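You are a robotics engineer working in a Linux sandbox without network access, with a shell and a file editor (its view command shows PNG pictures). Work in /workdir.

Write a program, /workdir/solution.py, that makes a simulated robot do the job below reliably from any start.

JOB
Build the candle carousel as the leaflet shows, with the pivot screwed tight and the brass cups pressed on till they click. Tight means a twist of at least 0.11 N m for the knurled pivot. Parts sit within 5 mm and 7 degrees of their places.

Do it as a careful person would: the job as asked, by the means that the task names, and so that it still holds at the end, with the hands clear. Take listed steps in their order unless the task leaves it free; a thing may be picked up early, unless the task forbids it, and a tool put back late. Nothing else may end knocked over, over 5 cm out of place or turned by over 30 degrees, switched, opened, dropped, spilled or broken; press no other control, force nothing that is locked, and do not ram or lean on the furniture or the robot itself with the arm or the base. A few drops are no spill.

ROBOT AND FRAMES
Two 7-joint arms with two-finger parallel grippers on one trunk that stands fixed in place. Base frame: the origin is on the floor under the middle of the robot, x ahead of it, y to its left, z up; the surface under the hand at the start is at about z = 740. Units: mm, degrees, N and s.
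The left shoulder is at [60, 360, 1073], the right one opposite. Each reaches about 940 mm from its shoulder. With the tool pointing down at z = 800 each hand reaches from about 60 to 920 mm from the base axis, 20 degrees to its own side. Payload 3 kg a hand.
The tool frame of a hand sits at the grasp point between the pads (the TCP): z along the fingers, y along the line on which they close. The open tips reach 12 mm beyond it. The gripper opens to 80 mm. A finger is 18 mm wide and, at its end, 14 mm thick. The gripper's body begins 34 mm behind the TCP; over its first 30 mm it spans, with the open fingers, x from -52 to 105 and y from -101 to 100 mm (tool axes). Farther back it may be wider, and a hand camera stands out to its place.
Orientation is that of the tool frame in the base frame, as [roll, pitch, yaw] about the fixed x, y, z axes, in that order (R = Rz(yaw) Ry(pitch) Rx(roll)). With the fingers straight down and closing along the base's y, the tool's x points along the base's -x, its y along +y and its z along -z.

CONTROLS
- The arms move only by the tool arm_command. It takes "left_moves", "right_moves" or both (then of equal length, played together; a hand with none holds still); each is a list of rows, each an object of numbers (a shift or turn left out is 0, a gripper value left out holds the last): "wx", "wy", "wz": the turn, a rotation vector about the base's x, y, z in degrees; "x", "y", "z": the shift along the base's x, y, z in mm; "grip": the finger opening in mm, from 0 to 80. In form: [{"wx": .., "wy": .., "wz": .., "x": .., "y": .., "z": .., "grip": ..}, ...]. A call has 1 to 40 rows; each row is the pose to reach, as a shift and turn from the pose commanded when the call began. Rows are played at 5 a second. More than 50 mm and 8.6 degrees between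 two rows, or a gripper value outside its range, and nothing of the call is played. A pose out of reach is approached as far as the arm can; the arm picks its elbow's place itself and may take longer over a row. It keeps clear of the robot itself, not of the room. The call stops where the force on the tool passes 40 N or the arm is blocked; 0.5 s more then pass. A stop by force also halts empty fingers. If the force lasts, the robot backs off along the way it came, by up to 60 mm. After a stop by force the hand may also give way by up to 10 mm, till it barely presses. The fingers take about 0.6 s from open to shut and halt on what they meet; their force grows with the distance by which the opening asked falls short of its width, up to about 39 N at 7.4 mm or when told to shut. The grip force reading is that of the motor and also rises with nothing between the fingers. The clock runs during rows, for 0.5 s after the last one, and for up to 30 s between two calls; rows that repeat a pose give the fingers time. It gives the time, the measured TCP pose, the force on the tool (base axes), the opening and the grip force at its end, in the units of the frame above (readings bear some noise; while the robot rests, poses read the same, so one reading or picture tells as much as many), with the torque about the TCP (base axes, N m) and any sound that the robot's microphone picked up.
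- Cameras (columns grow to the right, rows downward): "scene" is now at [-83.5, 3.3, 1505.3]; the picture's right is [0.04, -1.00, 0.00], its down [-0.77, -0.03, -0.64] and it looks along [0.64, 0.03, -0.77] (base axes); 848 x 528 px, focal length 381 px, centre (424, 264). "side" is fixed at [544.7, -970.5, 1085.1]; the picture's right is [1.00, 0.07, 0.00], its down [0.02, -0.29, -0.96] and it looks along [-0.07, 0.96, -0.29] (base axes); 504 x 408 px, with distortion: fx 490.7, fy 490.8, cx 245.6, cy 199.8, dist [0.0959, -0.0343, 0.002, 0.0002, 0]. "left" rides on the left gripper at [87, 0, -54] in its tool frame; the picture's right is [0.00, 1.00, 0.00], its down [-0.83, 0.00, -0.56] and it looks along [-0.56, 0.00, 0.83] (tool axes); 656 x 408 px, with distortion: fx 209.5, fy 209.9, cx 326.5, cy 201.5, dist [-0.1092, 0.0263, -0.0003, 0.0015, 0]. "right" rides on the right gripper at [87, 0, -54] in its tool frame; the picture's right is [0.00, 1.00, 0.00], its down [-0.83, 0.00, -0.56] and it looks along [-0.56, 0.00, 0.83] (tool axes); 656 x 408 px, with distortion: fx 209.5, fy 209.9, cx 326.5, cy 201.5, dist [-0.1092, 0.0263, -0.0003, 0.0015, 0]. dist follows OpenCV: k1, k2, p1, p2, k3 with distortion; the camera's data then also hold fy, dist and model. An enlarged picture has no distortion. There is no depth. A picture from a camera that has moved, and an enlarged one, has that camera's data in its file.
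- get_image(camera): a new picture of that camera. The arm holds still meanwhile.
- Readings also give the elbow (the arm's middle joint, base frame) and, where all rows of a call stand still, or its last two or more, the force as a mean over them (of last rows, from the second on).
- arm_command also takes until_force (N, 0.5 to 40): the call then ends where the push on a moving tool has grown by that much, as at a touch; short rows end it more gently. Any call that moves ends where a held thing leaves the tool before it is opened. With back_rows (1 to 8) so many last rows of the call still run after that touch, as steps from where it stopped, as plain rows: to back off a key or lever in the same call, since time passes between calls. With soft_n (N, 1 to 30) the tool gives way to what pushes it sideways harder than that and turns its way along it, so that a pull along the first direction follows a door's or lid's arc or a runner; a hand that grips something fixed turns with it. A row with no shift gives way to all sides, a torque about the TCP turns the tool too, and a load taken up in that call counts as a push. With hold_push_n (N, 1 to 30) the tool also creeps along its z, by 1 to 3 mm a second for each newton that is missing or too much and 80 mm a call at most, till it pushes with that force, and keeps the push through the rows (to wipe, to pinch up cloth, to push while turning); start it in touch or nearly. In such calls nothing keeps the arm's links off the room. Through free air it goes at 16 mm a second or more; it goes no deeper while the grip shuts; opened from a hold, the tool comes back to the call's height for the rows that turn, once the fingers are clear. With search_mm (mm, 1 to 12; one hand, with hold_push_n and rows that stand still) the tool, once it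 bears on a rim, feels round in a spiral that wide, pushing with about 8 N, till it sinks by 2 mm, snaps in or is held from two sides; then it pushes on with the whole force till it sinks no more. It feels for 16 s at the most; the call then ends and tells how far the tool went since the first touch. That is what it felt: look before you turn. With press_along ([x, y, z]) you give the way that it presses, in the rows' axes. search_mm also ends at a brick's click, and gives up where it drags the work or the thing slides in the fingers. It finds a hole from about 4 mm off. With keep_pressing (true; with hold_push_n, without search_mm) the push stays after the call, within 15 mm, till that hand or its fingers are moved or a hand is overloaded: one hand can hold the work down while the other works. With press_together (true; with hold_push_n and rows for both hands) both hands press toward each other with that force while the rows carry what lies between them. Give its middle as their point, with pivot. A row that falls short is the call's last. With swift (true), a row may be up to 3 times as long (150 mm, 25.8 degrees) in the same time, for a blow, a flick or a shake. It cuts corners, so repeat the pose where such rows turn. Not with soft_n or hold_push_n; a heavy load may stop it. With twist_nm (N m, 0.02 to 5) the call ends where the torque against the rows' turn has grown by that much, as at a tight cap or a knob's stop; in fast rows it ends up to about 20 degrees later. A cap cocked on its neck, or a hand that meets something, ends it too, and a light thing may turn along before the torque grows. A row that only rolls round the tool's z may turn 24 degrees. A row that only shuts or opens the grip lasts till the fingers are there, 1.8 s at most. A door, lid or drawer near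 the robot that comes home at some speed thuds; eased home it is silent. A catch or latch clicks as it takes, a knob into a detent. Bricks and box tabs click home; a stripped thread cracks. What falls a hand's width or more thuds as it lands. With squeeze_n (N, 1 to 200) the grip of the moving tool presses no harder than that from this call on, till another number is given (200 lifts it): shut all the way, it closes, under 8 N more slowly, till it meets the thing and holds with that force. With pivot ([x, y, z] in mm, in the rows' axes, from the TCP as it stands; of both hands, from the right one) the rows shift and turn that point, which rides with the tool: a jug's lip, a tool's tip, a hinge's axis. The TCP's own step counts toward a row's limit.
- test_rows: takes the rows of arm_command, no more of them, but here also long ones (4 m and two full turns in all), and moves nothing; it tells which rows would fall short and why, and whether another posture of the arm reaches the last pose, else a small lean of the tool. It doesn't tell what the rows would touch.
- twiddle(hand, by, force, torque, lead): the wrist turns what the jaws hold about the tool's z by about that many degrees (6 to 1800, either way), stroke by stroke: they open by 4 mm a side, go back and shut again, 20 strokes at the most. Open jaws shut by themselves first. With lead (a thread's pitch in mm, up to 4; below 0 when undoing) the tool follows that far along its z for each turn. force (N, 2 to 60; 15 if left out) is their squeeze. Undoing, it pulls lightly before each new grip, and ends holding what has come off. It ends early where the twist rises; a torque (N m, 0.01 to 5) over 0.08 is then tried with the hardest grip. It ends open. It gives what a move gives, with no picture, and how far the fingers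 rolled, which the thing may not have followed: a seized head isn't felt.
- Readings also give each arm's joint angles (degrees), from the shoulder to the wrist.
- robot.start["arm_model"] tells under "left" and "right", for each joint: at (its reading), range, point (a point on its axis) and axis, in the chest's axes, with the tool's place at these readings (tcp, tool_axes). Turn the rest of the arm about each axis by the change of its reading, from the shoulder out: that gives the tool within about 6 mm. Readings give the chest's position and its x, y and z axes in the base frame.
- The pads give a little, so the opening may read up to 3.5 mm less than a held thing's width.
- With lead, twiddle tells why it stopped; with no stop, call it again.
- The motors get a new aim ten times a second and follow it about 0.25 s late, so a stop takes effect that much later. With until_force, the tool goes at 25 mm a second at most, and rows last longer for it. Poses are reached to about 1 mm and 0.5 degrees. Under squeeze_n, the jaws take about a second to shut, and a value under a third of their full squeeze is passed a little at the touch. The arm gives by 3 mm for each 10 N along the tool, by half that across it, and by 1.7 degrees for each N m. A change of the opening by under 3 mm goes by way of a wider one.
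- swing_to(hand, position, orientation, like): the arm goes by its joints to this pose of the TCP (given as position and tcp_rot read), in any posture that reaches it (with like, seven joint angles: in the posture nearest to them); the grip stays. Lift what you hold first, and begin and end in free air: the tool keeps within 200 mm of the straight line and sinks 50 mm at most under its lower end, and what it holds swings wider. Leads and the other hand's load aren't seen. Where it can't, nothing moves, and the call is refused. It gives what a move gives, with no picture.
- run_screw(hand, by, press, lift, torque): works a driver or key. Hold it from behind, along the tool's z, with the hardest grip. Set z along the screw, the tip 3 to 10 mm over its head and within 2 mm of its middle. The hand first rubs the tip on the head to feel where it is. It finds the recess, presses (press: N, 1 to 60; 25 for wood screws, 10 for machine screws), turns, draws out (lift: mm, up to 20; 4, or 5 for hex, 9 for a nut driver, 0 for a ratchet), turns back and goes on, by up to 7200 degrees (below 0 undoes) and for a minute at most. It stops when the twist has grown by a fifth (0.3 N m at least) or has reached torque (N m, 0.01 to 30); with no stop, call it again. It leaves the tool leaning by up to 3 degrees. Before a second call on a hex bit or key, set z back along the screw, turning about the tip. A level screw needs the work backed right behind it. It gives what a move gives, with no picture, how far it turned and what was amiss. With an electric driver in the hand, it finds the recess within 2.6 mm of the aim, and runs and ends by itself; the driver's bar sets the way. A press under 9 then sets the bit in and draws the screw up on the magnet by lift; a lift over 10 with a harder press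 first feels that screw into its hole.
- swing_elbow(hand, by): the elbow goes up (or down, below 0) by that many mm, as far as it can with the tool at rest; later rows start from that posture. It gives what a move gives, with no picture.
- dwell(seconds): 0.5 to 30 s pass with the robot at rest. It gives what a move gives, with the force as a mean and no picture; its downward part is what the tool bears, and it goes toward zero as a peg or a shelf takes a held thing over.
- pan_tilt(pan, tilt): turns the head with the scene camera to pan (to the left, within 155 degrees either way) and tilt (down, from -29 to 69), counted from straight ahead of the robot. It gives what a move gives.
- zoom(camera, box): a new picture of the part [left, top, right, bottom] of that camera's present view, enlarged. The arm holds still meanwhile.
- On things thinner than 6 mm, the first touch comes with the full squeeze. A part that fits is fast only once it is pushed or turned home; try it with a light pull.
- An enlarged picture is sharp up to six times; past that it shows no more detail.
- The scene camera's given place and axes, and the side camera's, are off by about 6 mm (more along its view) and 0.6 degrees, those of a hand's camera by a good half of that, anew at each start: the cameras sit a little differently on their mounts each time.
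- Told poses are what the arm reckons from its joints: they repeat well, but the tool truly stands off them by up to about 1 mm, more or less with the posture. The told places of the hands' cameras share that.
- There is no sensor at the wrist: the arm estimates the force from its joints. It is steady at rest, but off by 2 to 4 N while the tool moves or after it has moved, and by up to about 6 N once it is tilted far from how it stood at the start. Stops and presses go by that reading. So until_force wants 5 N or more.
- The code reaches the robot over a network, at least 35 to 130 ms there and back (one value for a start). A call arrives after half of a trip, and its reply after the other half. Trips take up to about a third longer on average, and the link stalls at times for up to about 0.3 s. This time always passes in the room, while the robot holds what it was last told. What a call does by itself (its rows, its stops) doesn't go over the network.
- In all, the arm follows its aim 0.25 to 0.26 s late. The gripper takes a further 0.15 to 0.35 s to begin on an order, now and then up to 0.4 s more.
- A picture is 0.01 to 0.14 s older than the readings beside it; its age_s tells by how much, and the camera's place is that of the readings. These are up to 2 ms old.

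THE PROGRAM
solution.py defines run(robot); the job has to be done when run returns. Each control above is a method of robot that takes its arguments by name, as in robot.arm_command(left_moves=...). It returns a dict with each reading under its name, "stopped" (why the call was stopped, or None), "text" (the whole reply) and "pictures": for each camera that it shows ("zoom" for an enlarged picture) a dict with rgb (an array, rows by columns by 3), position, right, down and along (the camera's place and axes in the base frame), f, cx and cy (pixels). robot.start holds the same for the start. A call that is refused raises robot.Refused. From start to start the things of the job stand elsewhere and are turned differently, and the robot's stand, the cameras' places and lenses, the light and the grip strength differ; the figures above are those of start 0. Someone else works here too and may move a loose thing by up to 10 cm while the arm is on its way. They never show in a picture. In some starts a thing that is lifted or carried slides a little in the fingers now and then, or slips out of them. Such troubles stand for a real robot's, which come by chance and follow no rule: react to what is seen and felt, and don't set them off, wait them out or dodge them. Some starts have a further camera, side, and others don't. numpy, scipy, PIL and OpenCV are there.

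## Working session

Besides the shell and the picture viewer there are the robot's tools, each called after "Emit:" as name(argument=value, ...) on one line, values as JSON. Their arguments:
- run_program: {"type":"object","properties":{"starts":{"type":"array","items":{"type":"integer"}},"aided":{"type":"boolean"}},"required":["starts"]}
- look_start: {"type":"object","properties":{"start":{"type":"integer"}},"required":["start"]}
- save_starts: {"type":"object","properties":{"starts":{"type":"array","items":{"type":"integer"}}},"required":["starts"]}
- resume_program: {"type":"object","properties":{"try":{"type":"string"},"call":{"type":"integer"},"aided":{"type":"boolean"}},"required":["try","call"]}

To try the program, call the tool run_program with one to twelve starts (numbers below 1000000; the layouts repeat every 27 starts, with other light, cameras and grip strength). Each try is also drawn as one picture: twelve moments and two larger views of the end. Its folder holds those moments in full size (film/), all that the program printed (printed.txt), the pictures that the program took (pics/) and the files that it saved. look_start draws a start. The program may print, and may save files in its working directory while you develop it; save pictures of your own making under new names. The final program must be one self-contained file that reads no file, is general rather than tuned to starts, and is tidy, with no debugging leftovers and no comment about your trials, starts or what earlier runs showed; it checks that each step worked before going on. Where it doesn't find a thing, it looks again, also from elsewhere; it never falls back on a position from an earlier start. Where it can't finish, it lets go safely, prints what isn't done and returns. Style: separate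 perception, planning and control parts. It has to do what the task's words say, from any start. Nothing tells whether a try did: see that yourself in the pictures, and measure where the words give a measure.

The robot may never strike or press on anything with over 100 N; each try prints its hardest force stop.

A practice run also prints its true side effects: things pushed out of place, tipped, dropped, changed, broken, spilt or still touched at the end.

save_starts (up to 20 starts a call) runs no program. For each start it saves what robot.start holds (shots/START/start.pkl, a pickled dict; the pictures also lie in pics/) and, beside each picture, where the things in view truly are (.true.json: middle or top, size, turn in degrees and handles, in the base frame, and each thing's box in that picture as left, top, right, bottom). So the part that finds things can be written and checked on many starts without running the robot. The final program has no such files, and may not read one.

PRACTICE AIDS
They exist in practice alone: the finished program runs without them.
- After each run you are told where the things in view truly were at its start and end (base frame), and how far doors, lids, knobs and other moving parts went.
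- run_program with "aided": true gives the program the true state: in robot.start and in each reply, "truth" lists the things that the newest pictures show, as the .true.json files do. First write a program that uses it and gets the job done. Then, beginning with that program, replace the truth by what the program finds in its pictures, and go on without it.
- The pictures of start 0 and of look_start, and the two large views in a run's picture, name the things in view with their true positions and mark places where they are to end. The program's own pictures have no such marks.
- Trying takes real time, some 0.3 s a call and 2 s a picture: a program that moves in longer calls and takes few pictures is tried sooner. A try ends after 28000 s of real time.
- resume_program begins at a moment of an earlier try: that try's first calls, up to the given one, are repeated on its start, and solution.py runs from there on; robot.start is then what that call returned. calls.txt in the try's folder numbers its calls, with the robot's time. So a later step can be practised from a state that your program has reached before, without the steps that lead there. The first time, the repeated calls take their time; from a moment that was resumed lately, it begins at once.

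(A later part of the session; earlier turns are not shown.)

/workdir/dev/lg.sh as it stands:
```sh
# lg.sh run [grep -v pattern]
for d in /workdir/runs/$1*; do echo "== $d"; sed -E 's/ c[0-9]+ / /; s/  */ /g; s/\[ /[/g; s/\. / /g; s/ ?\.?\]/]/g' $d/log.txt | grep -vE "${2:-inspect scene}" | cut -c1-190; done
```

Emit:
run_program(starts=[0,1,2,3,4,7,11,15,17,20,23,25], aided=true)

```text
start 0: the program ran to its end; ended at 1023 s after 724 calls; force stops 0; side effects: none; picture: runs/029_start0/film.png
truly, at the start (base frame, mm): carousel turntable middle [629.0, 271.0, 823.0], turned 89.0 degrees; wooden cactus figure middle [718.0, -319.0, 766.0], turned 122.0 degrees; wooden cactus figure middle [537.0, -305.0, 775.0], turned -7.0 degrees; wooden cactus figure middle [658.0, -150.0, 783.0], turned 128.0 degrees; round pink tealight middle [450.0, -197.0, 757.0], turned -55.0 degrees; round pink tealight middle [680.0, -377.0, 757.0], turned 76.0 degrees; round pink tealight middle [568.0, -262.0, 757.0], turned -89.0 degrees; round pink tealight middle [587.0, -354.0, 757.0], turned -26.0 degrees; vane hub middle [518.0, 240.0, 757.0], turned -90.0 degrees; pink vane middle [418.0, 392.0, 771.0], turned 90.0 degrees; pink vane middle [470.0, 392.0, 771.0], turned 90.0 degrees; pink vane middle [522.0, 392.0, 771.0], turned 90.0 degrees; pink vane middle [574.0, 392.0, 771.0], turned 90.0 degrees; pink vane middle [626.0, 392.0, 771.0], turned 90.0 degrees; pink vane middle [739.0, 360.0, 747.0], turned -109.0 degrees; knurled pivot middle [454.0, 291.0, 788.0], turned 131.0 degrees
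truly, at the end (base frame, mm): carousel turntable middle [582.0, 41.0, 857.0], turned -96.0 degrees; wooden cactus figure middle [567.0, 73.0, 809.0], turned 33.0 degrees; wooden cactus figure middle [616.0, 37.0, 809.0], turned 23.0 degrees; wooden cactus figure middle [561.0, 13.0, 809.0], turned 55.0 degrees; round pink tealight middle [530.0, 105.0, 786.0], turned -10.0 degrees; round pink tealight middle [647.0, 93.0, 786.0], turned 99.0 degrees; round pink tealight middle [517.0, -10.0, 786.0], turned -59.0 degrees; round pink tealight middle [634.0, -24.0, 786.0], turned 30.0 degrees; vane hub middle [581.0, 41.0, 919.0], turned -95.0 degrees; pink vane middle [528.0, 79.0, 926.0], turned 145.0 degrees; pink vane middle [522.0, 13.0, 926.0], turned -155.0 degrees; pink vane middle [588.0, 106.0, 926.0], turned 85.0 degrees; pink vane middle [575.0, -25.0, 926.0], turned -95.0 degrees; pink vane middle [641.0, 68.0, 926.0], turned 25.0 degrees; pink vane middle [635.0, 3.0, 926.0], turned -35.0 degrees; knurled pivot middle [582.0, 41.0, 806.0], turned 110.0 degrees
217 the pivot is tight
409 trying again: the fingers missed the tealight
1023 the carousel is built
real 1534 cpu 180

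start 1: the program ran to its end; ended at 949 s after 660 calls; force stops 0; side effects: none; picture: runs/029_start1/film.png
truly, at the start (base frame, mm): carousel turntable middle [734.0, 261.0, 823.0], turned -76.0 degrees; wooden cactus figure middle [503.0, -200.0, 775.0], turned -136.0 degrees; wooden cactus figure middle [572.0, -145.0, 775.0], turned -30.0 degrees; wooden cactus figure middle [824.0, -209.0, 766.0], turned 132.0 degrees; round pink tealight middle [640.0, -349.0, 757.0], turned 18.0 degrees; round pink tealight middle [569.0, -200.0, 757.0], turned -75.0 degrees; round pink tealight middle [654.0, -185.0, 757.0], turned -15.0 degrees; round pink tealight middle [865.0, -284.0, 748.0], turned -91.0 degrees; vane hub middle [509.0, 233.0, 757.0], turned 47.0 degrees; pink vane middle [494.0, 437.0, 751.0], turned -60.0 degrees; pink vane middle [570.0, 392.0, 771.0], turned 90.0 degrees; pink vane middle [622.0, 392.0, 771.0], turned 90.0 degrees; pink vane middle [674.0, 392.0, 771.0], turned 90.0 degrees; pink vane middle [726.0, 392.0, 771.0], turned 90.0 degrees; pink vane middle [778.0, 392.0, 771.0], turned 90.0 degrees; knurled pivot middle [882.0, 349.0, 779.0], turned -52.0 degrees
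truly, at the end (base frame, mm): carousel turntable middle [681.0, 40.0, 857.0], turned 33.0 degrees; wooden cactus figure middle [716.0, 41.0, 809.0], turned -85.0 degrees; wooden cactus figure middle [662.0, 70.0, 809.0], turned 139.0 degrees; wooden cactus figure middle [824.0, -209.0, 766.0], turned 132.0 degrees; round pink tealight middle [737.0, -22.0, 786.0], turned 48.0 degrees; round pink tealight middle [627.0, 103.0, 786.0], turned -45.0 degrees; round pink tealight middle [619.0, -15.0, 786.0], turned 0.0 degrees; round pink tealight middle [744.0, 95.0, 786.0], turned -61.0 degrees; vane hub middle [509.0, 233.0, 757.0], turned 47.0 degrees; pink vane middle [494.0, 437.0, 751.0], turned -60.0 degrees; pink vane middle [570.0, 392.0, 771.0], turned 90.0 degrees; pink vane middle [622.0, 392.0, 771.0], turned 90.0 degrees; pink vane middle [674.0, 392.0, 771.0], turned 90.0 degrees; pink vane middle [726.0, 393.0, 771.0], turned 90.0 degrees; pink vane middle [778.0, 393.0, 771.0], turned 90.0 degrees; knurled pivot middle [682.0, 40.0, 806.0], turned -85.0 degrees
217 the pivot is tight
732 trying again: no cactus is to be seen
768 trying again: no cactus is to be seen
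802 trying again: no cactus is to be seen
834 trying again: no cactus is to be seen
867 trying again: no cactus is to be seen
897 trying again: no cactus is to be seen
921 trying again: no cactus is to be seen
944 giving up: no cactus is to be seen
949 not done: 1 x hub, 1 x cactus, 6 x vane
real 1618 cpu 267

start 2: the program ran to its end; ended at 1015 s after 759 calls; force stops 0; side effects: none; picture: runs/029_start2/film.png
truly, at the start (base frame, mm): carousel turntable middle [733.0, 190.0, 823.0], turned -90.0 degrees; wooden cactus figure middle [615.0, -480.0, 749.0], turned 2.0 degrees; wooden cactus figure middle [500.0, -361.0, 775.0], turned -74.0 degrees; wooden cactus figure middle [595.0, -401.0, 775.0], turned 105.0 degrees; round pink tealight middle [550.0, -454.0, 753.0], turned 133.0 degrees; round pink tealight middle [824.0, -293.0, 752.0], turned 66.0 degrees; round pink tealight middle [495.0, -33.0, 757.0], turned 2.0 degrees; round pink tealight middle [726.0, -389.0, 757.0], turned 114.0 degrees; vane hub middle [618.0, 190.0, 757.0], turned -90.0 degrees; pink vane middle [492.0, 350.0, 754.0], turned -109.0 degrees; pink vane middle [570.0, 342.0, 771.0], turned 90.0 degrees; pink vane middle [622.0, 342.0, 771.0], turned 90.0 degrees; pink vane middle [674.0, 342.0, 771.0], turned 90.0 degrees; pink vane middle [726.0, 342.0, 771.0], turned 90.0 degrees; pink vane middle [778.0, 342.0, 771.0], turned 90.0 degrees; knurled pivot middle [521.0, 225.0, 788.0], turned 121.0 degrees
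truly, at the end (base frame, mm): carousel turntable middle [682.0, -10.0, 857.0], turned 141.0 degrees; wooden cactus figure middle [660.0, -37.0, 809.0], turned -120.0 degrees; wooden cactus figure middle [716.0, -15.0, 809.0], turned -45.0 degrees; wooden cactus figure middle [669.0, 22.0, 809.0], turned -52.0 degrees; round pink tealight middle [737.0, -73.0, 786.0], turned -168.0 degrees; round pink tealight middle [744.0, 45.0, 786.0], turned 96.0 degrees; round pink tealight middle [627.0, 52.0, 786.0], turned 16.0 degrees; round pink tealight middle [620.0, -65.0, 786.0], turned 144.0 degrees; vane hub middle [682.0, -10.0, 919.0], turned -97.0 degrees; pink vane middle [674.0, -75.0, 926.0], turned -97.0 degrees; pink vane middle [629.0, 30.0, 926.0], turned 143.0 degrees; pink vane middle [742.0, 16.0, 926.0], turned 23.0 degrees; pink vane middle [689.0, 55.0, 926.0], turned 83.0 degrees; pink vane middle [621.0, -36.0, 926.0], turned -157.0 degrees; pink vane middle [734.0, -49.0, 926.0], turned -37.0 degrees; knurled pivot middle [682.0, -10.0, 806.0], turned 102.0 degrees
209 the pivot is tight
1014 the carousel is built
real 1520 cpu 166

start 3: the program ran to its end; ended at 1009 s after 728 calls; force stops 0; side effects: none; picture: runs/029_start3/film.png
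truly, at the start (base frame, mm): carousel turntable middle [533.0, 290.0, 823.0], turned -90.0 degrees; wooden cactus figure middle [570.0, -337.0, 775.0], turned 7.0 degrees; wooden cactus figure middle [660.0, -211.0, 766.0], turned -127.0 degrees; wooden cactus figure middle [263.0, -203.0, 766.0], turned 24.0 degrees; round pink tealight middle [741.0, -231.0, 748.0], turned 94.0 degrees; round pink tealight middle [292.0, -148.0, 757.0], turned 31.0 degrees; round pink tealight middle [284.0, -255.0, 756.0], turned 159.0 degrees; round pink tealight middle [437.0, -259.0, 757.0], turned -44.0 degrees; vane hub middle [418.0, 290.0, 757.0], turned -90.0 degrees; pink vane middle [363.0, 512.0, 751.0], turned -113.0 degrees; pink vane middle [677.0, 364.0, 746.0], turned 9.0 degrees; pink vane middle [422.0, 442.0, 771.0], turned 90.0 degrees; pink vane middle [474.0, 442.0, 771.0], turned 90.0 degrees; pink vane middle [597.0, 445.0, 751.0], turned -20.0 degrees; pink vane middle [326.0, 312.0, 755.0], turned -108.0 degrees; knurled pivot middle [264.0, 25.0, 779.0], turned -114.0 degrees
truly, at the end (base frame, mm): carousel turntable middle [482.0, 93.0, 857.0], turned 21.0 degrees; wooden cactus figure middle [517.0, 88.0, 809.0], turned 50.0 degrees; wooden cactus figure middle [470.0, 126.0, 809.0], turned 37.0 degrees; wooden cactus figure middle [460.0, 66.0, 809.0], turned -81.0 degrees; round pink tealight middle [416.0, 43.0, 786.0], turned 109.0 degrees; round pink tealight middle [548.0, 143.0, 786.0], turned 77.0 degrees; round pink tealight middle [433.0, 159.0, 786.0], turned -140.0 degrees; round pink tealight middle [532.0, 27.0, 786.0], turned -14.0 degrees; vane hub middle [482.0, 93.0, 919.0], turned -97.0 degrees; pink vane middle [475.0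, 28.0, 926.0], turned -97.0 degrees; pink vane middle [422.0, 67.0, 926.0], turned -157.0 degrees; pink vane middle [489.0, 158.0, 926.0], turned 83.0 degrees; pink vane middle [542.0, 119.0, 926.0], turned 23.0 degrees; pink vane middle [429.0, 132.0, 926.0], turned 143.0 degrees; pink vane middle [535.0, 54.0, 926.0], turned -37.0 degrees; knurled pivot middle [482.0, 93.0, 806.0], turned -94.0 degrees
213 the pivot is tight
1009 the carousel is built
real 1515 cpu 177

start 4: the program ran to its end; ended at 1128 s after 847 calls; force stops 0; side effects: none; picture: runs/029_start4/film.png
truly, at the start (base frame, mm): carousel turntable middle [783.0, 140.0, 823.0], turned -90.0 degrees; wooden cactus figure middle [847.0, -451.0, 775.0], turned 49.0 degrees; wooden cactus figure middle [771.0, -319.0, 775.0], turned -150.0 degrees; wooden cactus figure middle [778.0, -425.0, 775.0], turned 106.0 degrees; round pink tealight middle [740.0, -544.0, 748.0], turned -127.0 degrees; round pink tealight middle [530.0, -186.0, 754.0], turned -100.0 degrees; round pink tealight middle [647.0, -298.0, 757.0], turned -104.0 degrees; round pink tealight middle [556.0, -293.0, 757.0], turned -106.0 degrees; vane hub middle [825.0, 382.0, 754.0], turned -47.0 degrees; pink vane middle [568.0, 292.0, 771.0], turned 90.0 degrees; pink vane middle [620.0, 292.0, 771.0], turned 90.0 degrees; pink vane middle [672.0, 292.0, 771.0], turned 90.0 degrees; pink vane middle [517.0, 146.0, 749.0], turned -77.0 degrees; pink vane middle [626.0, 398.0, 749.0], turned -30.0 degrees; pink vane middle [922.0, 321.0, 746.0], turned -73.0 degrees; knurled pivot middle [700.0, 208.0, 788.0], turned -21.0 degrees
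truly, at the end (base frame, mm): carousel turntable middle [731.0, -59.0, 857.0], turned 31.0 degrees; wooden cactus figure middle [766.0, -58.0, 809.0], turned -142.0 degrees; wooden cactus figure middle [714.0, -89.0, 809.0], turned -91.0 degrees; wooden cactus figure middle [713.0, -29.0, 809.0], turned 62.0 degrees; round pink tealight middle [675.0, 3.0, 786.0], turned -82.0 degrees; round pink tealight middle [793.0, -2.0, 786.0], turned 139.0 degrees; round pink tealight middle [670.0, -115.0, 786.0], turned -89.0 degrees; round pink tealight middle [786.0, -120.0, 786.0], turned -91.0 degrees; vane hub middle [731.0, -59.0, 919.0], turned -89.0 degrees; pink vane middle [789.0, -92.0, 926.0], turned -29.0 degrees; pink vane middle [674.0, -27.0, 926.0], turned 151.0 degrees; pink vane middle [731.0, 7.0, 926.0], turned 91.0 degrees; pink vane middle [732.0, -125.0, 926.0], turned -89.0 degrees; pink vane middle [675.0, -93.0, 926.0], turned -149.0 degrees; pink vane middle [788.0, -26.0, 926.0], turned 31.0 degrees; knurled pivot middle [731.0, -59.0, 806.0], turned -40.0 degrees
213 the pivot is tight
879 trying again: the left hand has no free way
879 trying again: the left hand has no free way
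1052 trying again: the vane or its seat has moved
1086 trying again: the vane or its seat has moved
1128 the carousel is built
real 1839 cpu 240

start 7: the program ran to its end; ended at 1367 s after 803 calls; force stops 0; side effects: none; picture: runs/029_start7/film.png
truly, at the start (base frame, mm): carousel turntable middle [683.0, 190.0, 823.0], turned -90.0 degrees; wooden cactus figure middle [549.0, -450.0, 766.0], turned -45.0 degrees; wooden cactus figure middle [472.0, -484.0, 749.0], turned -11.0 degrees; wooden cactus figure middle [564.0, -178.0, 775.0], turned -16.0 degrees; round pink tealight middle [639.0, -455.0, 752.0], turned 156.0 degrees; round pink tealight middle [418.0, -348.0, 748.0], turned -13.0 degrees; round pink tealight middle [767.0, -313.0, 754.0], turned 127.0 degrees; round pink tealight middle [765.0, -408.0, 754.0], turned 32.0 degrees; vane hub middle [447.0, -18.0, 757.0], turned -74.0 degrees; pink vane middle [421.0, 411.0, 744.0], turned 43.0 degrees; pink vane middle [478.0, 245.0, 755.0], turned -45.0 degrees; pink vane middle [810.0, 353.0, 746.0], turned 113.0 degrees; pink vane middle [624.0, 342.0, 771.0], turned 90.0 degrees; pink vane middle [585.0, 439.0, 746.0], turned 160.0 degrees; pink vane middle [728.0, 342.0, 771.0], turned 90.0 degrees; knurled pivot middle [420.0, 55.0, 779.0], turned -139.0 degrees
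truly, at the end (base frame, mm): carousel turntable middle [632.0, -10.0, 857.0], turned 148.0 degrees; wooden cactus figure middle [613.0, -40.0, 809.0], turned -162.0 degrees; wooden cactus figure middle [666.0, -11.0, 809.0], turned -75.0 degrees; wooden cactus figure middle [615.0, 21.0, 809.0], turned 140.0 degrees; round pink tealight middle [687.0, -73.0, 786.0], turned -146.0 degrees; round pink tealight middle [578.0, 53.0, 786.0], turned 48.0 degrees; round pink tealight middle [570.0, -64.0, 786.0], turned 160.0 degrees; round pink tealight middle [695.0, 44.0, 786.0], turned 60.0 degrees; vane hub middle [632.0, -10.0, 919.0], turned -98.0 degrees; pink vane middle [571.0, -35.0, 926.0], turned -158.0 degrees; pink vane middle [683.0, -51.0, 926.0], turned -38.0 degrees; pink vane middle [693.0, 14.0, 926.0], turned 22.0 degrees; pink vane middle [622.0, -76.0, 926.0], turned -98.0 degrees; pink vane middle [580.0, 30.0, 926.0], turned 142.0 degrees; pink vane middle [641.0, 55.0, 926.0], turned 82.0 degrees; knurled pivot middle [632.0, -10.0, 806.0], turned -129.0 degrees
222 the pivot is tight
1008 trying again: the left arm stopped: stopped in row 4 (left hand): the force on the tool changed by as much as was asked; the commanded pose now lies o
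1103 trying again: the right arm stopped: stopped in row 4 (right hand): the force on the tool changed by as much as was asked; the commanded pose now lies
1198 trying again: the left arm stopped: stopped in row 6 (left hand): the force on the tool changed by as much as was asked; the commanded pose now lies o
1367 the carousel is built
real 2065 cpu 435

start 11: the program ran to its end; ended at 1058 s after 759 calls; force stops 0; side effects: none; picture: runs/029_start11/film.png
truly, at the start (base frame, mm): carousel turntable middle [633.0, 140.0, 823.0], turned -90.0 degrees; wooden cactus figure middle [478.0, -511.0, 766.0], turned 100.0 degrees; wooden cactus figure middle [448.0, -334.0, 775.0], turned -24.0 degrees; wooden cactus figure middle [617.0, -294.0, 775.0], turned -20.0 degrees; round pink tealight middle [506.0, -313.0, 757.0], turned -177.0 degrees; round pink tealight middle [671.0, -443.0, 757.0], turned 45.0 degrees; round pink tealight middle [389.0, -429.0, 757.0], turned -168.0 degrees; round pink tealight middle [741.0, -344.0, 748.0], turned -6.0 degrees; vane hub middle [518.0, 140.0, 757.0], turned -90.0 degrees; pink vane middle [360.0, 244.0, 748.0], turned 74.0 degrees; pink vane middle [470.0, 292.0, 771.0], turned 90.0 degrees; pink vane middle [522.0, 292.0, 771.0], turned 90.0 degrees; pink vane middle [574.0, 292.0, 771.0], turned 90.0 degrees; pink vane middle [746.0, 331.0, 746.0], turned -87.0 degrees; pink vane middle [678.0, 292.0, 771.0], turned 90.0 degrees; knurled pivot middle [588.0, 430.0, 748.0], turned 155.0 degrees
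truly, at the end (base frame, mm): carousel turntable middle [583.0, -60.0, 857.0], turned -95.0 degrees; wooden cactus figure middle [617.0, -63.0, 809.0], turned 158.0 degrees; wooden cactus figure middle [563.0, -88.0, 809.0], turned -85.0 degrees; wooden cactus figure middle [568.0, -28.0, 809.0], turned 42.0 degrees; round pink tealight middle [645.0, -6.0, 786.0], turned -147.0 degrees; round pink tealight middle [637.0, -124.0, 786.0], turned 76.0 degrees; round pink tealight middle [529.0, 4.0, 786.0], turned -78.0 degrees; round pink tealight middle [520.0, -114.0, 786.0], turned 24.0 degrees; vane hub middle [583.0, -60.0, 919.0], turned -98.0 degrees; pink vane middle [532.0, -19.0, 926.0], turned 142.0 degrees; pink vane middle [593.0, 5.0, 926.0], turned 82.0 degrees; pink vane middle [644.0, -36.0, 926.0], turned 22.0 degrees; pink vane middle [635.0, -101.0, 926.0], turned -38.0 degrees; pink vane middle [574.0, -125.0, 926.0], turned -98.0 degrees; pink vane middle [522.0, -84.0, 926.0], turned -158.0 degrees; knurled pivot middle [582.0, -60.0, 806.0], turned 141.0 degrees
315 the pivot is tight
928 trying again: the left arm stopped: stopped in row 8 (left hand): the arm was blocked (forearm on something outside); the commanded pose is now the me
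1058 the carousel is built
real 1669 cpu 225

start 15: the program ran to its end; ended at 1300 s after 911 calls; force stops 0; side effects: none; picture: runs/029_start15/film.png
truly, at the start (base frame, mm): carousel turntable middle [833.0, 90.0, 823.0], turned -90.0 degrees; wooden cactus figure middle [569.0, -420.0, 766.0], turned -177.0 degrees; wooden cactus figure middle [949.0, -468.0, 766.0], turned -98.0 degrees; wooden cactus figure middle [592.0, -385.0, 775.0], turned 103.0 degrees; round pink tealight middle [831.0, -495.0, 757.0], turned -113.0 degrees; round pink tealight middle [732.0, -614.0, 748.0], turned -77.0 degrees; round pink tealight middle [767.0, -426.0, 757.0], turned -88.0 degrees; round pink tealight middle [826.0, -292.0, 757.0], turned -155.0 degrees; vane hub middle [580.0, -115.0, 755.0], turned -32.0 degrees; pink vane middle [618.0, 242.0, 771.0], turned 90.0 degrees; pink vane middle [670.0, 242.0, 771.0], turned 90.0 degrees; pink vane middle [664.0, 344.0, 746.0], turned 4.0 degrees; pink vane middle [774.0, 242.0, 771.0], turned 90.0 degrees; pink vane middle [826.0, 242.0, 771.0], turned 90.0 degrees; pink vane middle [929.0, 317.0, 750.0], turned 172.0 degrees; knurled pivot middle [604.0, 120.0, 788.0], turned 170.0 degrees
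truly, at the end (base frame, mm): carousel turntable middle [782.0, -109.0, 857.0], turned 29.0 degrees; wooden cactus figure middle [765.0, -139.0, 809.0], turned 153.0 degrees; wooden cactus figure middle [765.0, -79.0, 809.0], turned -90.0 degrees; wooden cactus figure middle [817.0, -110.0, 809.0], turned -166.0 degrees; round pink tealight middle [842.0, -53.0, 786.0], turned -53.0 degrees; round pink tealight middle [838.0, -170.0, 786.0], turned -17.0 degrees; round pink tealight middle [724.0, -49.0, 786.0], turned -58.0 degrees; round pink tealight middle [721.0, -167.0, 786.0], turned -155.0 degrees; vane hub middle [782.0, -109.0, 919.0], turned -90.0 degrees; pink vane middle [839.0, -142.0, 926.0], turned -30.0 degrees; pink vane middle [781.0, -175.0, 926.0], turned -90.0 degrees; pink vane middle [839.0, -77.0, 926.0], turned 30.0 degrees; pink vane middle [725.0, -76.0, 926.0], turned 150.0 degrees; pink vane middle [782.0, -44.0, 926.0], turned 90.0 degrees; pink vane middle [725.0, -142.0, 926.0], turned -150.0 degrees; knurled pivot middle [782.0, -110.0, 806.0], turned 138.0 degrees
210 the pivot is tight
467 trying again: no turntable is to be seen
954 trying again: the right arm stopped: out of reach
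984 trying again: the right arm stopped: out of reach
1078 trying again: the vane or its seat has moved
1136 trying again: no vane can be grasped
1140 trying again: no vane can be grasped
1300 the carousel is built
real 1925 cpu 285

start 17: the program ran to its end; ended at 1112 s after 819 calls; force stops 2, the hardest at 40 N; side effects: none; picture: runs/029_start17/film.png
truly, at the start (base frame, mm): carousel turntable middle [793.0, 308.0, 823.0], turned 29.0 degrees; wooden cactus figure middle [711.0, -325.0, 775.0], turned 80.0 degrees; wooden cactus figure middle [793.0, -323.0, 775.0], turned 120.0 degrees; wooden cactus figure middle [578.0, -317.0, 775.0], turned -103.0 degrees; round pink tealight middle [549.0, -363.0, 748.0], turned 85.0 degrees; round pink tealight middle [659.0, -434.0, 748.0], turned -166.0 degrees; round pink tealight middle [553.0, -159.0, 757.0], turned -165.0 degrees; round pink tealight middle [757.0, -262.0, 757.0], turned -156.0 degrees; vane hub middle [666.0, 317.0, 757.0], turned -15.0 degrees; pink vane middle [568.0, 442.0, 771.0], turned 90.0 degrees; pink vane middle [620.0, 442.0, 771.0], turned 90.0 degrees; pink vane middle [510.0, 253.0, 744.0], turned 58.0 degrees; pink vane middle [742.0, 517.0, 751.0], turned 90.0 degrees; pink vane middle [899.0, 481.0, 746.0], turned 75.0 degrees; pink vane middle [828.0, 442.0, 771.0], turned 90.0 degrees; knurled pivot middle [515.0, 365.0, 779.0], turned 103.0 degrees
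truly, at the end (base frame, mm): carousel turntable middle [730.0, 92.0, 857.0], turned 146.0 degrees; wooden cactus figure middle [715.0, 123.0, 809.0], turned 3.0 degrees; wooden cactus figure middle [765.0, 90.0, 809.0], turned -78.0 degrees; wooden cactus figure middle [711.0, 64.0, 809.0], turned -178.0 degrees; round pink tealight middle [791.0, 149.0, 786.0], turned 10.0 degrees; round pink tealight middle [670.0, 35.0, 786.0], turned -106.0 degrees; round pink tealight middle [673.0, 152.0, 786.0], turned -135.0 degrees; round pink tealight middle [787.0, 31.0, 786.0], turned -111.0 degrees; vane hub middle [731.0, 92.0, 919.0], turned -34.0 degrees; pink vane middle [785.0, 56.0, 926.0], turned -34.0 degrees; pink vane middle [790.0, 121.0, 926.0], turned 26.0 degrees; pink vane middle [726.0, 27.0, 926.0], turned -94.0 degrees; pink vane middle [735.0, 158.0, 926.0], turned 86.0 degrees; pink vane middle [676.0, 129.0, 926.0], turned 146.0 degrees; pink vane middle [672.0, 63.0, 926.0], turned -154.0 degrees; knurled pivot middle [730.0, 92.0, 806.0], turned 102.0 degrees
88 trying again: the pivot or its seat has moved
92 trying again: the pivot or its seat has moved
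208 the pivot is tight
887 trying again: the left arm stopped: stopped in row 1 (left hand): the force on the tool passed its limit at 40 N (the readings are from after the stop
940 trying again: the left arm stopped: stopped in row 1 (left hand): the force on the tool passed its limit at 40 N (the readings are from after the stop
1050 trying again: the left arm stopped: out of reach
1112 the carousel is built
real 1682 cpu 207

start 20: the program ran to its end; ended at 1368 s after 929 calls; force stops 0; side effects: none; picture: runs/029_start20/film.png
truly, at the start (base frame, mm): carousel turntable middle [695.0, 217.0, 823.0], turned 1.0 degrees; wooden cactus figure middle [575.0, -299.0, 775.0], turned -48.0 degrees; wooden cactus figure middle [632.0, -494.0, 766.0], turned 47.0 degrees; wooden cactus figure middle [561.0, -244.0, 775.0], turned -141.0 degrees; round pink tealight middle [469.0, -290.0, 752.0], turned 177.0 degrees; round pink tealight middle [711.0, -496.0, 748.0], turned -88.0 degrees; round pink tealight middle [532.0, -453.0, 753.0], turned -40.0 degrees; round pink tealight middle [816.0, -354.0, 754.0], turned -151.0 degrees; vane hub middle [594.0, 193.0, 757.0], turned 180.0 degrees; pink vane middle [518.0, 342.0, 771.0], turned 90.0 degrees; pink vane middle [570.0, 342.0, 771.0], turned 90.0 degrees; pink vane middle [622.0, 342.0, 771.0], turned 90.0 degrees; pink vane middle [762.0, 415.0, 751.0], turned 128.0 degrees; pink vane middle [493.0, 193.0, 752.0], turned 122.0 degrees; pink vane middle [883.0, 346.0, 746.0], turned -21.0 degrees; knurled pivot middle [856.0, 240.0, 769.0], turned 91.0 degrees
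truly, at the end (base frame, mm): carousel turntable middle [686.0, -9.0, 857.0], turned -100.0 degrees; wooden cactus figure middle [674.0, 24.0, 809.0], turned 116.0 degrees; wooden cactus figure middle [720.0, -15.0, 809.0], turned 107.0 degrees; wooden cactus figure middle [664.0, -36.0, 809.0], turned 115.0 degrees; round pink tealight middle [636.0, 57.0, 786.0], turned -171.0 degrees; round pink tealight middle [619.0, -59.0, 786.0], turned -45.0 degrees; round pink tealight middle [736.0, -76.0, 786.0], turned 17.0 degrees; round pink tealight middle [752.0, 41.0, 786.0], turned -139.0 degrees; vane hub middle [686.0, -8.0, 919.0], turned 139.0 degrees; pink vane middle [736.0, -52.0, 926.0], turned -41.0 degrees; pink vane middle [749.0, 13.0, 926.0], turned 19.0 degrees; pink vane middle [624.0, -29.0, 926.0], turned -161.0 degrees; pink vane middle [637.0, 35.0, 926.0], turned 139.0 degrees; pink vane middle [699.0, 56.0, 926.0], turned 79.0 degrees; pink vane middle [673.0, -73.0, 926.0], turned -101.0 degrees; knurled pivot middle [686.0, -9.0, 806.0], turned 107.0 degrees
102 trying again: no pivot can be grasped
108 trying again: no pivot can be grasped
164 trying again: no pivot can be grasped
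168 trying again: no pivot can be grasped
457 the pivot is tight
514 trying again: the right arm stopped: stopped in row 8 (right hand): the held thing left the tool; the commanded pose is now the measured one
516 trying again: the cup slipped out of the fingers
1368 the carousel is built
real 1869 cpu 269

start 23: the program ran to its end; ended at 1121 s after 785 calls; force stops 1, the hardest at 40 N; side effects: none; picture: runs/029_start23/film.png
truly, at the start (base frame, mm): carousel turntable middle [633.0, 190.0, 823.0], turned -90.0 degrees; wooden cactus figure middle [527.0, -201.0, 775.0], turned 33.0 degrees; wooden cactus figure middle [606.0, -491.0, 749.0], turned -172.0 degrees; wooden cactus figure middle [416.0, -405.0, 775.0], turned -167.0 degrees; round pink tealight middle [805.0, -327.0, 748.0], turned -38.0 degrees; round pink tealight middle [400.0, -103.0, 757.0], turned -38.0 degrees; round pink tealight middle [500.0, -501.0, 748.0], turned -42.0 degrees; round pink tealight middle [611.0, -269.0, 757.0], turned -157.0 degrees; vane hub middle [383.0, 96.0, 756.0], turned 80.0 degrees; pink vane middle [376.0, 372.0, 752.0], turned 77.0 degrees; pink vane middle [470.0, 342.0, 771.0], turned 90.0 degrees; pink vane middle [522.0, 342.0, 771.0], turned 90.0 degrees; pink vane middle [574.0, 342.0, 771.0], turned 90.0 degrees; pink vane middle [626.0, 342.0, 771.0], turned 90.0 degrees; pink vane middle [739.0, 395.0, 746.0], turned 55.0 degrees; knurled pivot middle [546.0, 255.0, 788.0], turned -140.0 degrees
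truly, at the end (base frame, mm): carousel turntable middle [583.0, -10.0, 857.0], turned 27.0 degrees; wooden cactus figure middle [566.0, 22.0, 809.0], turned 166.0 degrees; wooden cactus figure middle [564.0, -39.0, 809.0], turned -61.0 degrees; wooden cactus figure middle [617.0, -11.0, 809.0], turned -92.0 degrees; round pink tealight middle [522.0, -66.0, 786.0], turned -8.0 degrees; round pink tealight middle [526.0, 51.0, 786.0], turned -11.0 degrees; round pink tealight middle [643.0, 47.0, 786.0], turned 33.0 degrees; round pink tealight middle [639.0, -71.0, 786.0], turned -157.0 degrees; vane hub middle [582.0, -10.0, 919.0], turned 44.0 degrees; pink vane middle [519.0, 8.0, 926.0], turned 164.0 degrees; pink vane middle [535.0, -56.0, 926.0], turned -136.0 degrees; pink vane middle [630.0, 36.0, 926.0], turned 44.0 degrees; pink vane middle [598.0, -74.0, 926.0], turned -76.0 degrees; pink vane middle [566.0, 54.0, 926.0], turned 104.0 degrees; pink vane middle [646.0, -28.0, 926.0], turned -16.0 degrees; knurled pivot middle [582.0, -10.0, 806.0], turned -158.0 degrees
215 the pivot is tight
1012 trying again: the right arm stopped: stopped in row 1 (right hand): the force on the tool passed its limit at 40 N (the readings are from after the st
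1074 trying again: the vane or its seat has moved
1121 the carousel is built
real 1704 cpu 232

start 25: the program ran to its end; ended at 1032 s after 752 calls; force stops 0; side effects: none; picture: runs/029_start25/film.png
truly, at the start (base frame, mm): carousel turntable middle [783.0, 240.0, 823.0], turned -90.0 degrees; wooden cactus figure middle [726.0, -325.0, 775.0], turned 66.0 degrees; wooden cactus figure middle [686.0, -335.0, 775.0], turned -74.0 degrees; wooden cactus figure middle [692.0, -412.0, 766.0], turned 36.0 degrees; round pink tealight middle [531.0, -160.0, 754.0], turned -105.0 degrees; round pink tealight middle [551.0, -95.0, 757.0], turned -13.0 degrees; round pink tealight middle [852.0, -295.0, 757.0], turned 54.0 degrees; round pink tealight middle [606.0, -462.0, 748.0], turned -99.0 degrees; vane hub middle [528.0, 41.0, 755.0], turned 70.0 degrees; pink vane middle [568.0, 392.0, 771.0], turned 90.0 degrees; pink vane middle [648.0, 286.0, 755.0], turned 2.0 degrees; pink vane middle [672.0, 392.0, 771.0], turned 90.0 degrees; pink vane middle [724.0, 392.0, 771.0], turned 90.0 degrees; pink vane middle [776.0, 392.0, 771.0], turned 90.0 degrees; pink vane middle [914.0, 409.0, 746.0], turned 90.0 degrees; knurled pivot middle [511.0, 420.0, 779.0], turned -18.0 degrees
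truly, at the end (base frame, mm): carousel turntable middle [731.0, 41.0, 857.0], turned 26.0 degrees; wooden cactus figure middle [766.0, 39.0, 809.0], turned -141.0 degrees; wooden cactus figure middle [712.0, 12.0, 809.0], turned -134.0 degrees; wooden cactus figure middle [716.0, 72.0, 809.0], turned -129.0 degrees; round pink tealight middle [795.0, 93.0, 786.0], turned -17.0 degrees; round pink tealight middle [679.0, 104.0, 786.0], turned 1.0 degrees; round pink tealight middle [784.0, -23.0, 786.0], turned 53.0 degrees; round pink tealight middle [666.0, -12.0, 786.0], turned -69.0 degrees; vane hub middle [731.0, 41.0, 919.0], turned 86.0 degrees; pink vane middle [791.0, 69.0, 926.0], turned 26.0 degrees; pink vane middle [786.0, 4.0, 926.0], turned -34.0 degrees; pink vane middle [736.0, 106.0, 926.0], turned 86.0 degrees; pink vane middle [726.0, -25.0, 926.0], turned -94.0 degrees; pink vane middle [672.0, 12.0, 926.0], turned -154.0 degrees; pink vane middle [677.0, 78.0, 926.0], turned 146.0 degrees; knurled pivot middle [731.0, 41.0, 806.0], turned -53.0 degrees
220 the pivot is tight
1032 the carousel is built
real 1571 cpu 198
```

```bash
cd /workdir/dev; cat tl.sh; cat off.py; cat sh.py; grep -n 'survey\|leaflet\|cactus\[8' ../runs/029_start1/log.txt | cut -c1-220 | head -20
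```

```text
# tl.sh run from to [pattern]
bash lg.sh $1 "${4:-inspect scene}" | awk -v a=$2 -v b=$3 '{ if ($1+0>=a && $1+0<=b) print }' | sed -E 's/ Tz .*//' | cut -c1-150
"""offline replay helpers"""
from dbg import *
import dbg, glob
from rect import load, grid
def folder(r): return glob.glob(f'/workdir/runs/{r}' if '_' in str(r) else f'/workdir/runs/{int(r):03d}_*')[0]
def pics(d):
    z=[int(l.split()[0]) for l in open(d+'/calls.txt') if l.split()[3:4]==['zoom']]
    return dict(zip(z[::-1],sorted(glob.glob(d+'/pics/*_zoom.png'),key=lambda f:-int(os.path.basename(f).split('_')[0]))))
class Replay:
    """serves the saved zoom pictures from call n+1 on"""
    class Refused(Exception): pass
    def __init__(s,d,n): s.d,s.n,s.pics=d,n,pics(d)
    def zoom(s,camera,box):
        s.n+=1; return {'pictures':{'zoom':load(s.pics[s.n])},'text':'','stopped':None}
def at(r,name):
    d=folder(r); f=glob.glob(f'{d}/snap/{name}*')[0]; b=unsnap(f); b.rig.robot=Replay(d,int(os.path.basename(f).split('_')[0]))
    look=b.rig.look; b.views=[]
    def l(*a): v=look(*a); b.views.append(v); return v
    b.rig.look=l
    return b
def snaps(r,tag): return sorted(int(os.path.basename(f).split('_')[0]) for f in glob.glob(f'{folder(r)}/snap/*_{tag}.pkl'))
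def survey(r):
    b=at(r,f"{snaps(r,'inspect')[0]}_inspect"); b.eyes.survey(); return b
def crop(view,im,p,mm=60,size=220):
    c=view.pixels(p); h=mm*view.scale(p); M=np.float32([[size/2/h,0,size/2-c[0]*size/2/h],[0,size/2/h,size/2-c[1]*size/2/h]])
    return cv2.warpAffine(im,M,(size,size))
class Mosaic:
    class Refused(Exception): pass
    def __init__(s,d,L): s.big,s.L=cv2.imread(d+'/mosaic.png'),L
    def zoom(s,camera,box):
        L=s.L; l,t,r,b=box; k=min(848/(r-l),528/(b-t)); w,h=round((r-l)*k),round((b-t)*k)
        big=s.big[max(0,int(t*6)-12):int(b*6)+12,max(0,int(l*6)-12):int(r*6)+12]; ox,oy=max(0,int(l*6)-12),max(0,int(t*6)-12)
        if k<5: big=cv2.GaussianBlur(big,(0,0),.6*np.sqrt((6/k)**2-1.2))
        M=np.float32([[6/k,0,6*l+3/k-.5-ox],[0,6/k,6*t+3/k-.5-oy]])
        rgb=cv2.warpAffine(big,M,(w,h),flags=cv2.WARP_INVERSE_MAP|cv2.INTER_CUBIC)
        return {'pictures':{'zoom':{**L,'rgb':rgb,'f':L['f']*k,'cx':(L['cx']-l)*k,'cy':(L['cy']-t)*k}},'text':'','stopped':None}
def mosaics(): return {int(f.split('start')[1].split('/')[0]):os.path.dirname(f) for f in sorted(glob.glob('/workdir/runs/*/mosaic.png'))}
def from_mosaic(st):
    d=mosaics()[st]; b=unsnap(glob.glob(d+'/snap/*_mosaic.pkl')[0]); b.rig.robot=Mosaic(d,b.rig.lenses['scene'])
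    G['rig']=b.rig; b.rig.reading['truth']=pickle.load(open(d+'/truth.pkl','rb'))
    return b
"""sh.py run call...: replay the measuring step that ends at or after each call and show its last view"""
from off import *
import sys
def replay(run,n):
    d=folder(run); c=sorted((int(os.path.basename(f).split('_')[0]),os.path.basename(f)[:-4]) for f in glob.glob(d+'/snap/*.pkl') if f.split('_')[-1][:-4] in('load','holders','confirm','inspect'))
    name=[x for k,x in c if k<n][-1]; b=at(run,name); e=b.eyes; tag=name.split('_')[1]; sc=b.scene
    arm=next((a for a in b.arms if a.load),None); held=[Body(arm.load.shape,arm.pose@arm.load.pose)] if arm else []; r=None
    try:
        if tag=='load': e.measure_load(arm); B=[Body(arm.load.shape,arm.pose@arm.load.pose)]; O=[]
        elif tag=='holders':
            s=e.args[1] if getattr(e.args[1].shape,'repeat',0) in(60,120) else sc.base
            O=[t for t in sc.things() if t is not s and t not in s.fixtures()]+held; B=[s.assembly()]; e.measure_holders(*e.args); B=[s.assembly()]
        elif tag=='confirm': r=e.confirm(*e.args); B=[e.args[1]]; O=sc.things()
        else: e.inspect(*e.args); B=sc.loose; O=sc.things()
    except (Mishap,KeyError,AttributeError) as x: r="fail"
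    v=b.views[0 if tag=='holders' and s is sc.base else -1]
    return b,v,B,O,r,name
if __name__=='__main__':
    ims=[]
    for a in sys.argv[1:]:
        if '_' in a: run=a; continue
        b,v,B,O,r,name=replay(run,int(a)); im=overlay(v,B,O); k=min(480/im.shape[1],340/im.shape[0]); im=cv2.resize(im,None,fx=k,fy=k,interpolation=cv2.INTER_AREA)
        o=np.zeros((340,480,3),np.uint8); o[:im.shape[0],:im.shape[1]]=im; cv2.putText(o,f'{name} {r or ""} '+('%.2f/%.0f'%agreement(B[0],[v],O) if B else ''),(2,14),0,.5,(255,0,0)); ims.append(o)
    grid(ims,'/workdir/v/a.png',min(3,len(ims)))
3:28s #21 c4 leaflet [198.8 -42.3 -27. ] t0.0 y1.4 0.64 head [ 1.2 -0.  -8.5] [ 0.7 -0.1 -0.2]
21:28s #46 c49 survey missing {}
178:600s #436 c99 survey missing {}
198:692s #501 c126 survey missing {}
205:738s #533 c151 survey missing {}
210:772s #553 c175 survey missing {}
215:807s #574 c197 survey missing {}
220:839s #595 c219 survey missing {}
225:871s #615 c237 survey missing {}
230:901s #636 c252 survey missing {}
235:926s #656 c265 survey missing {}
```

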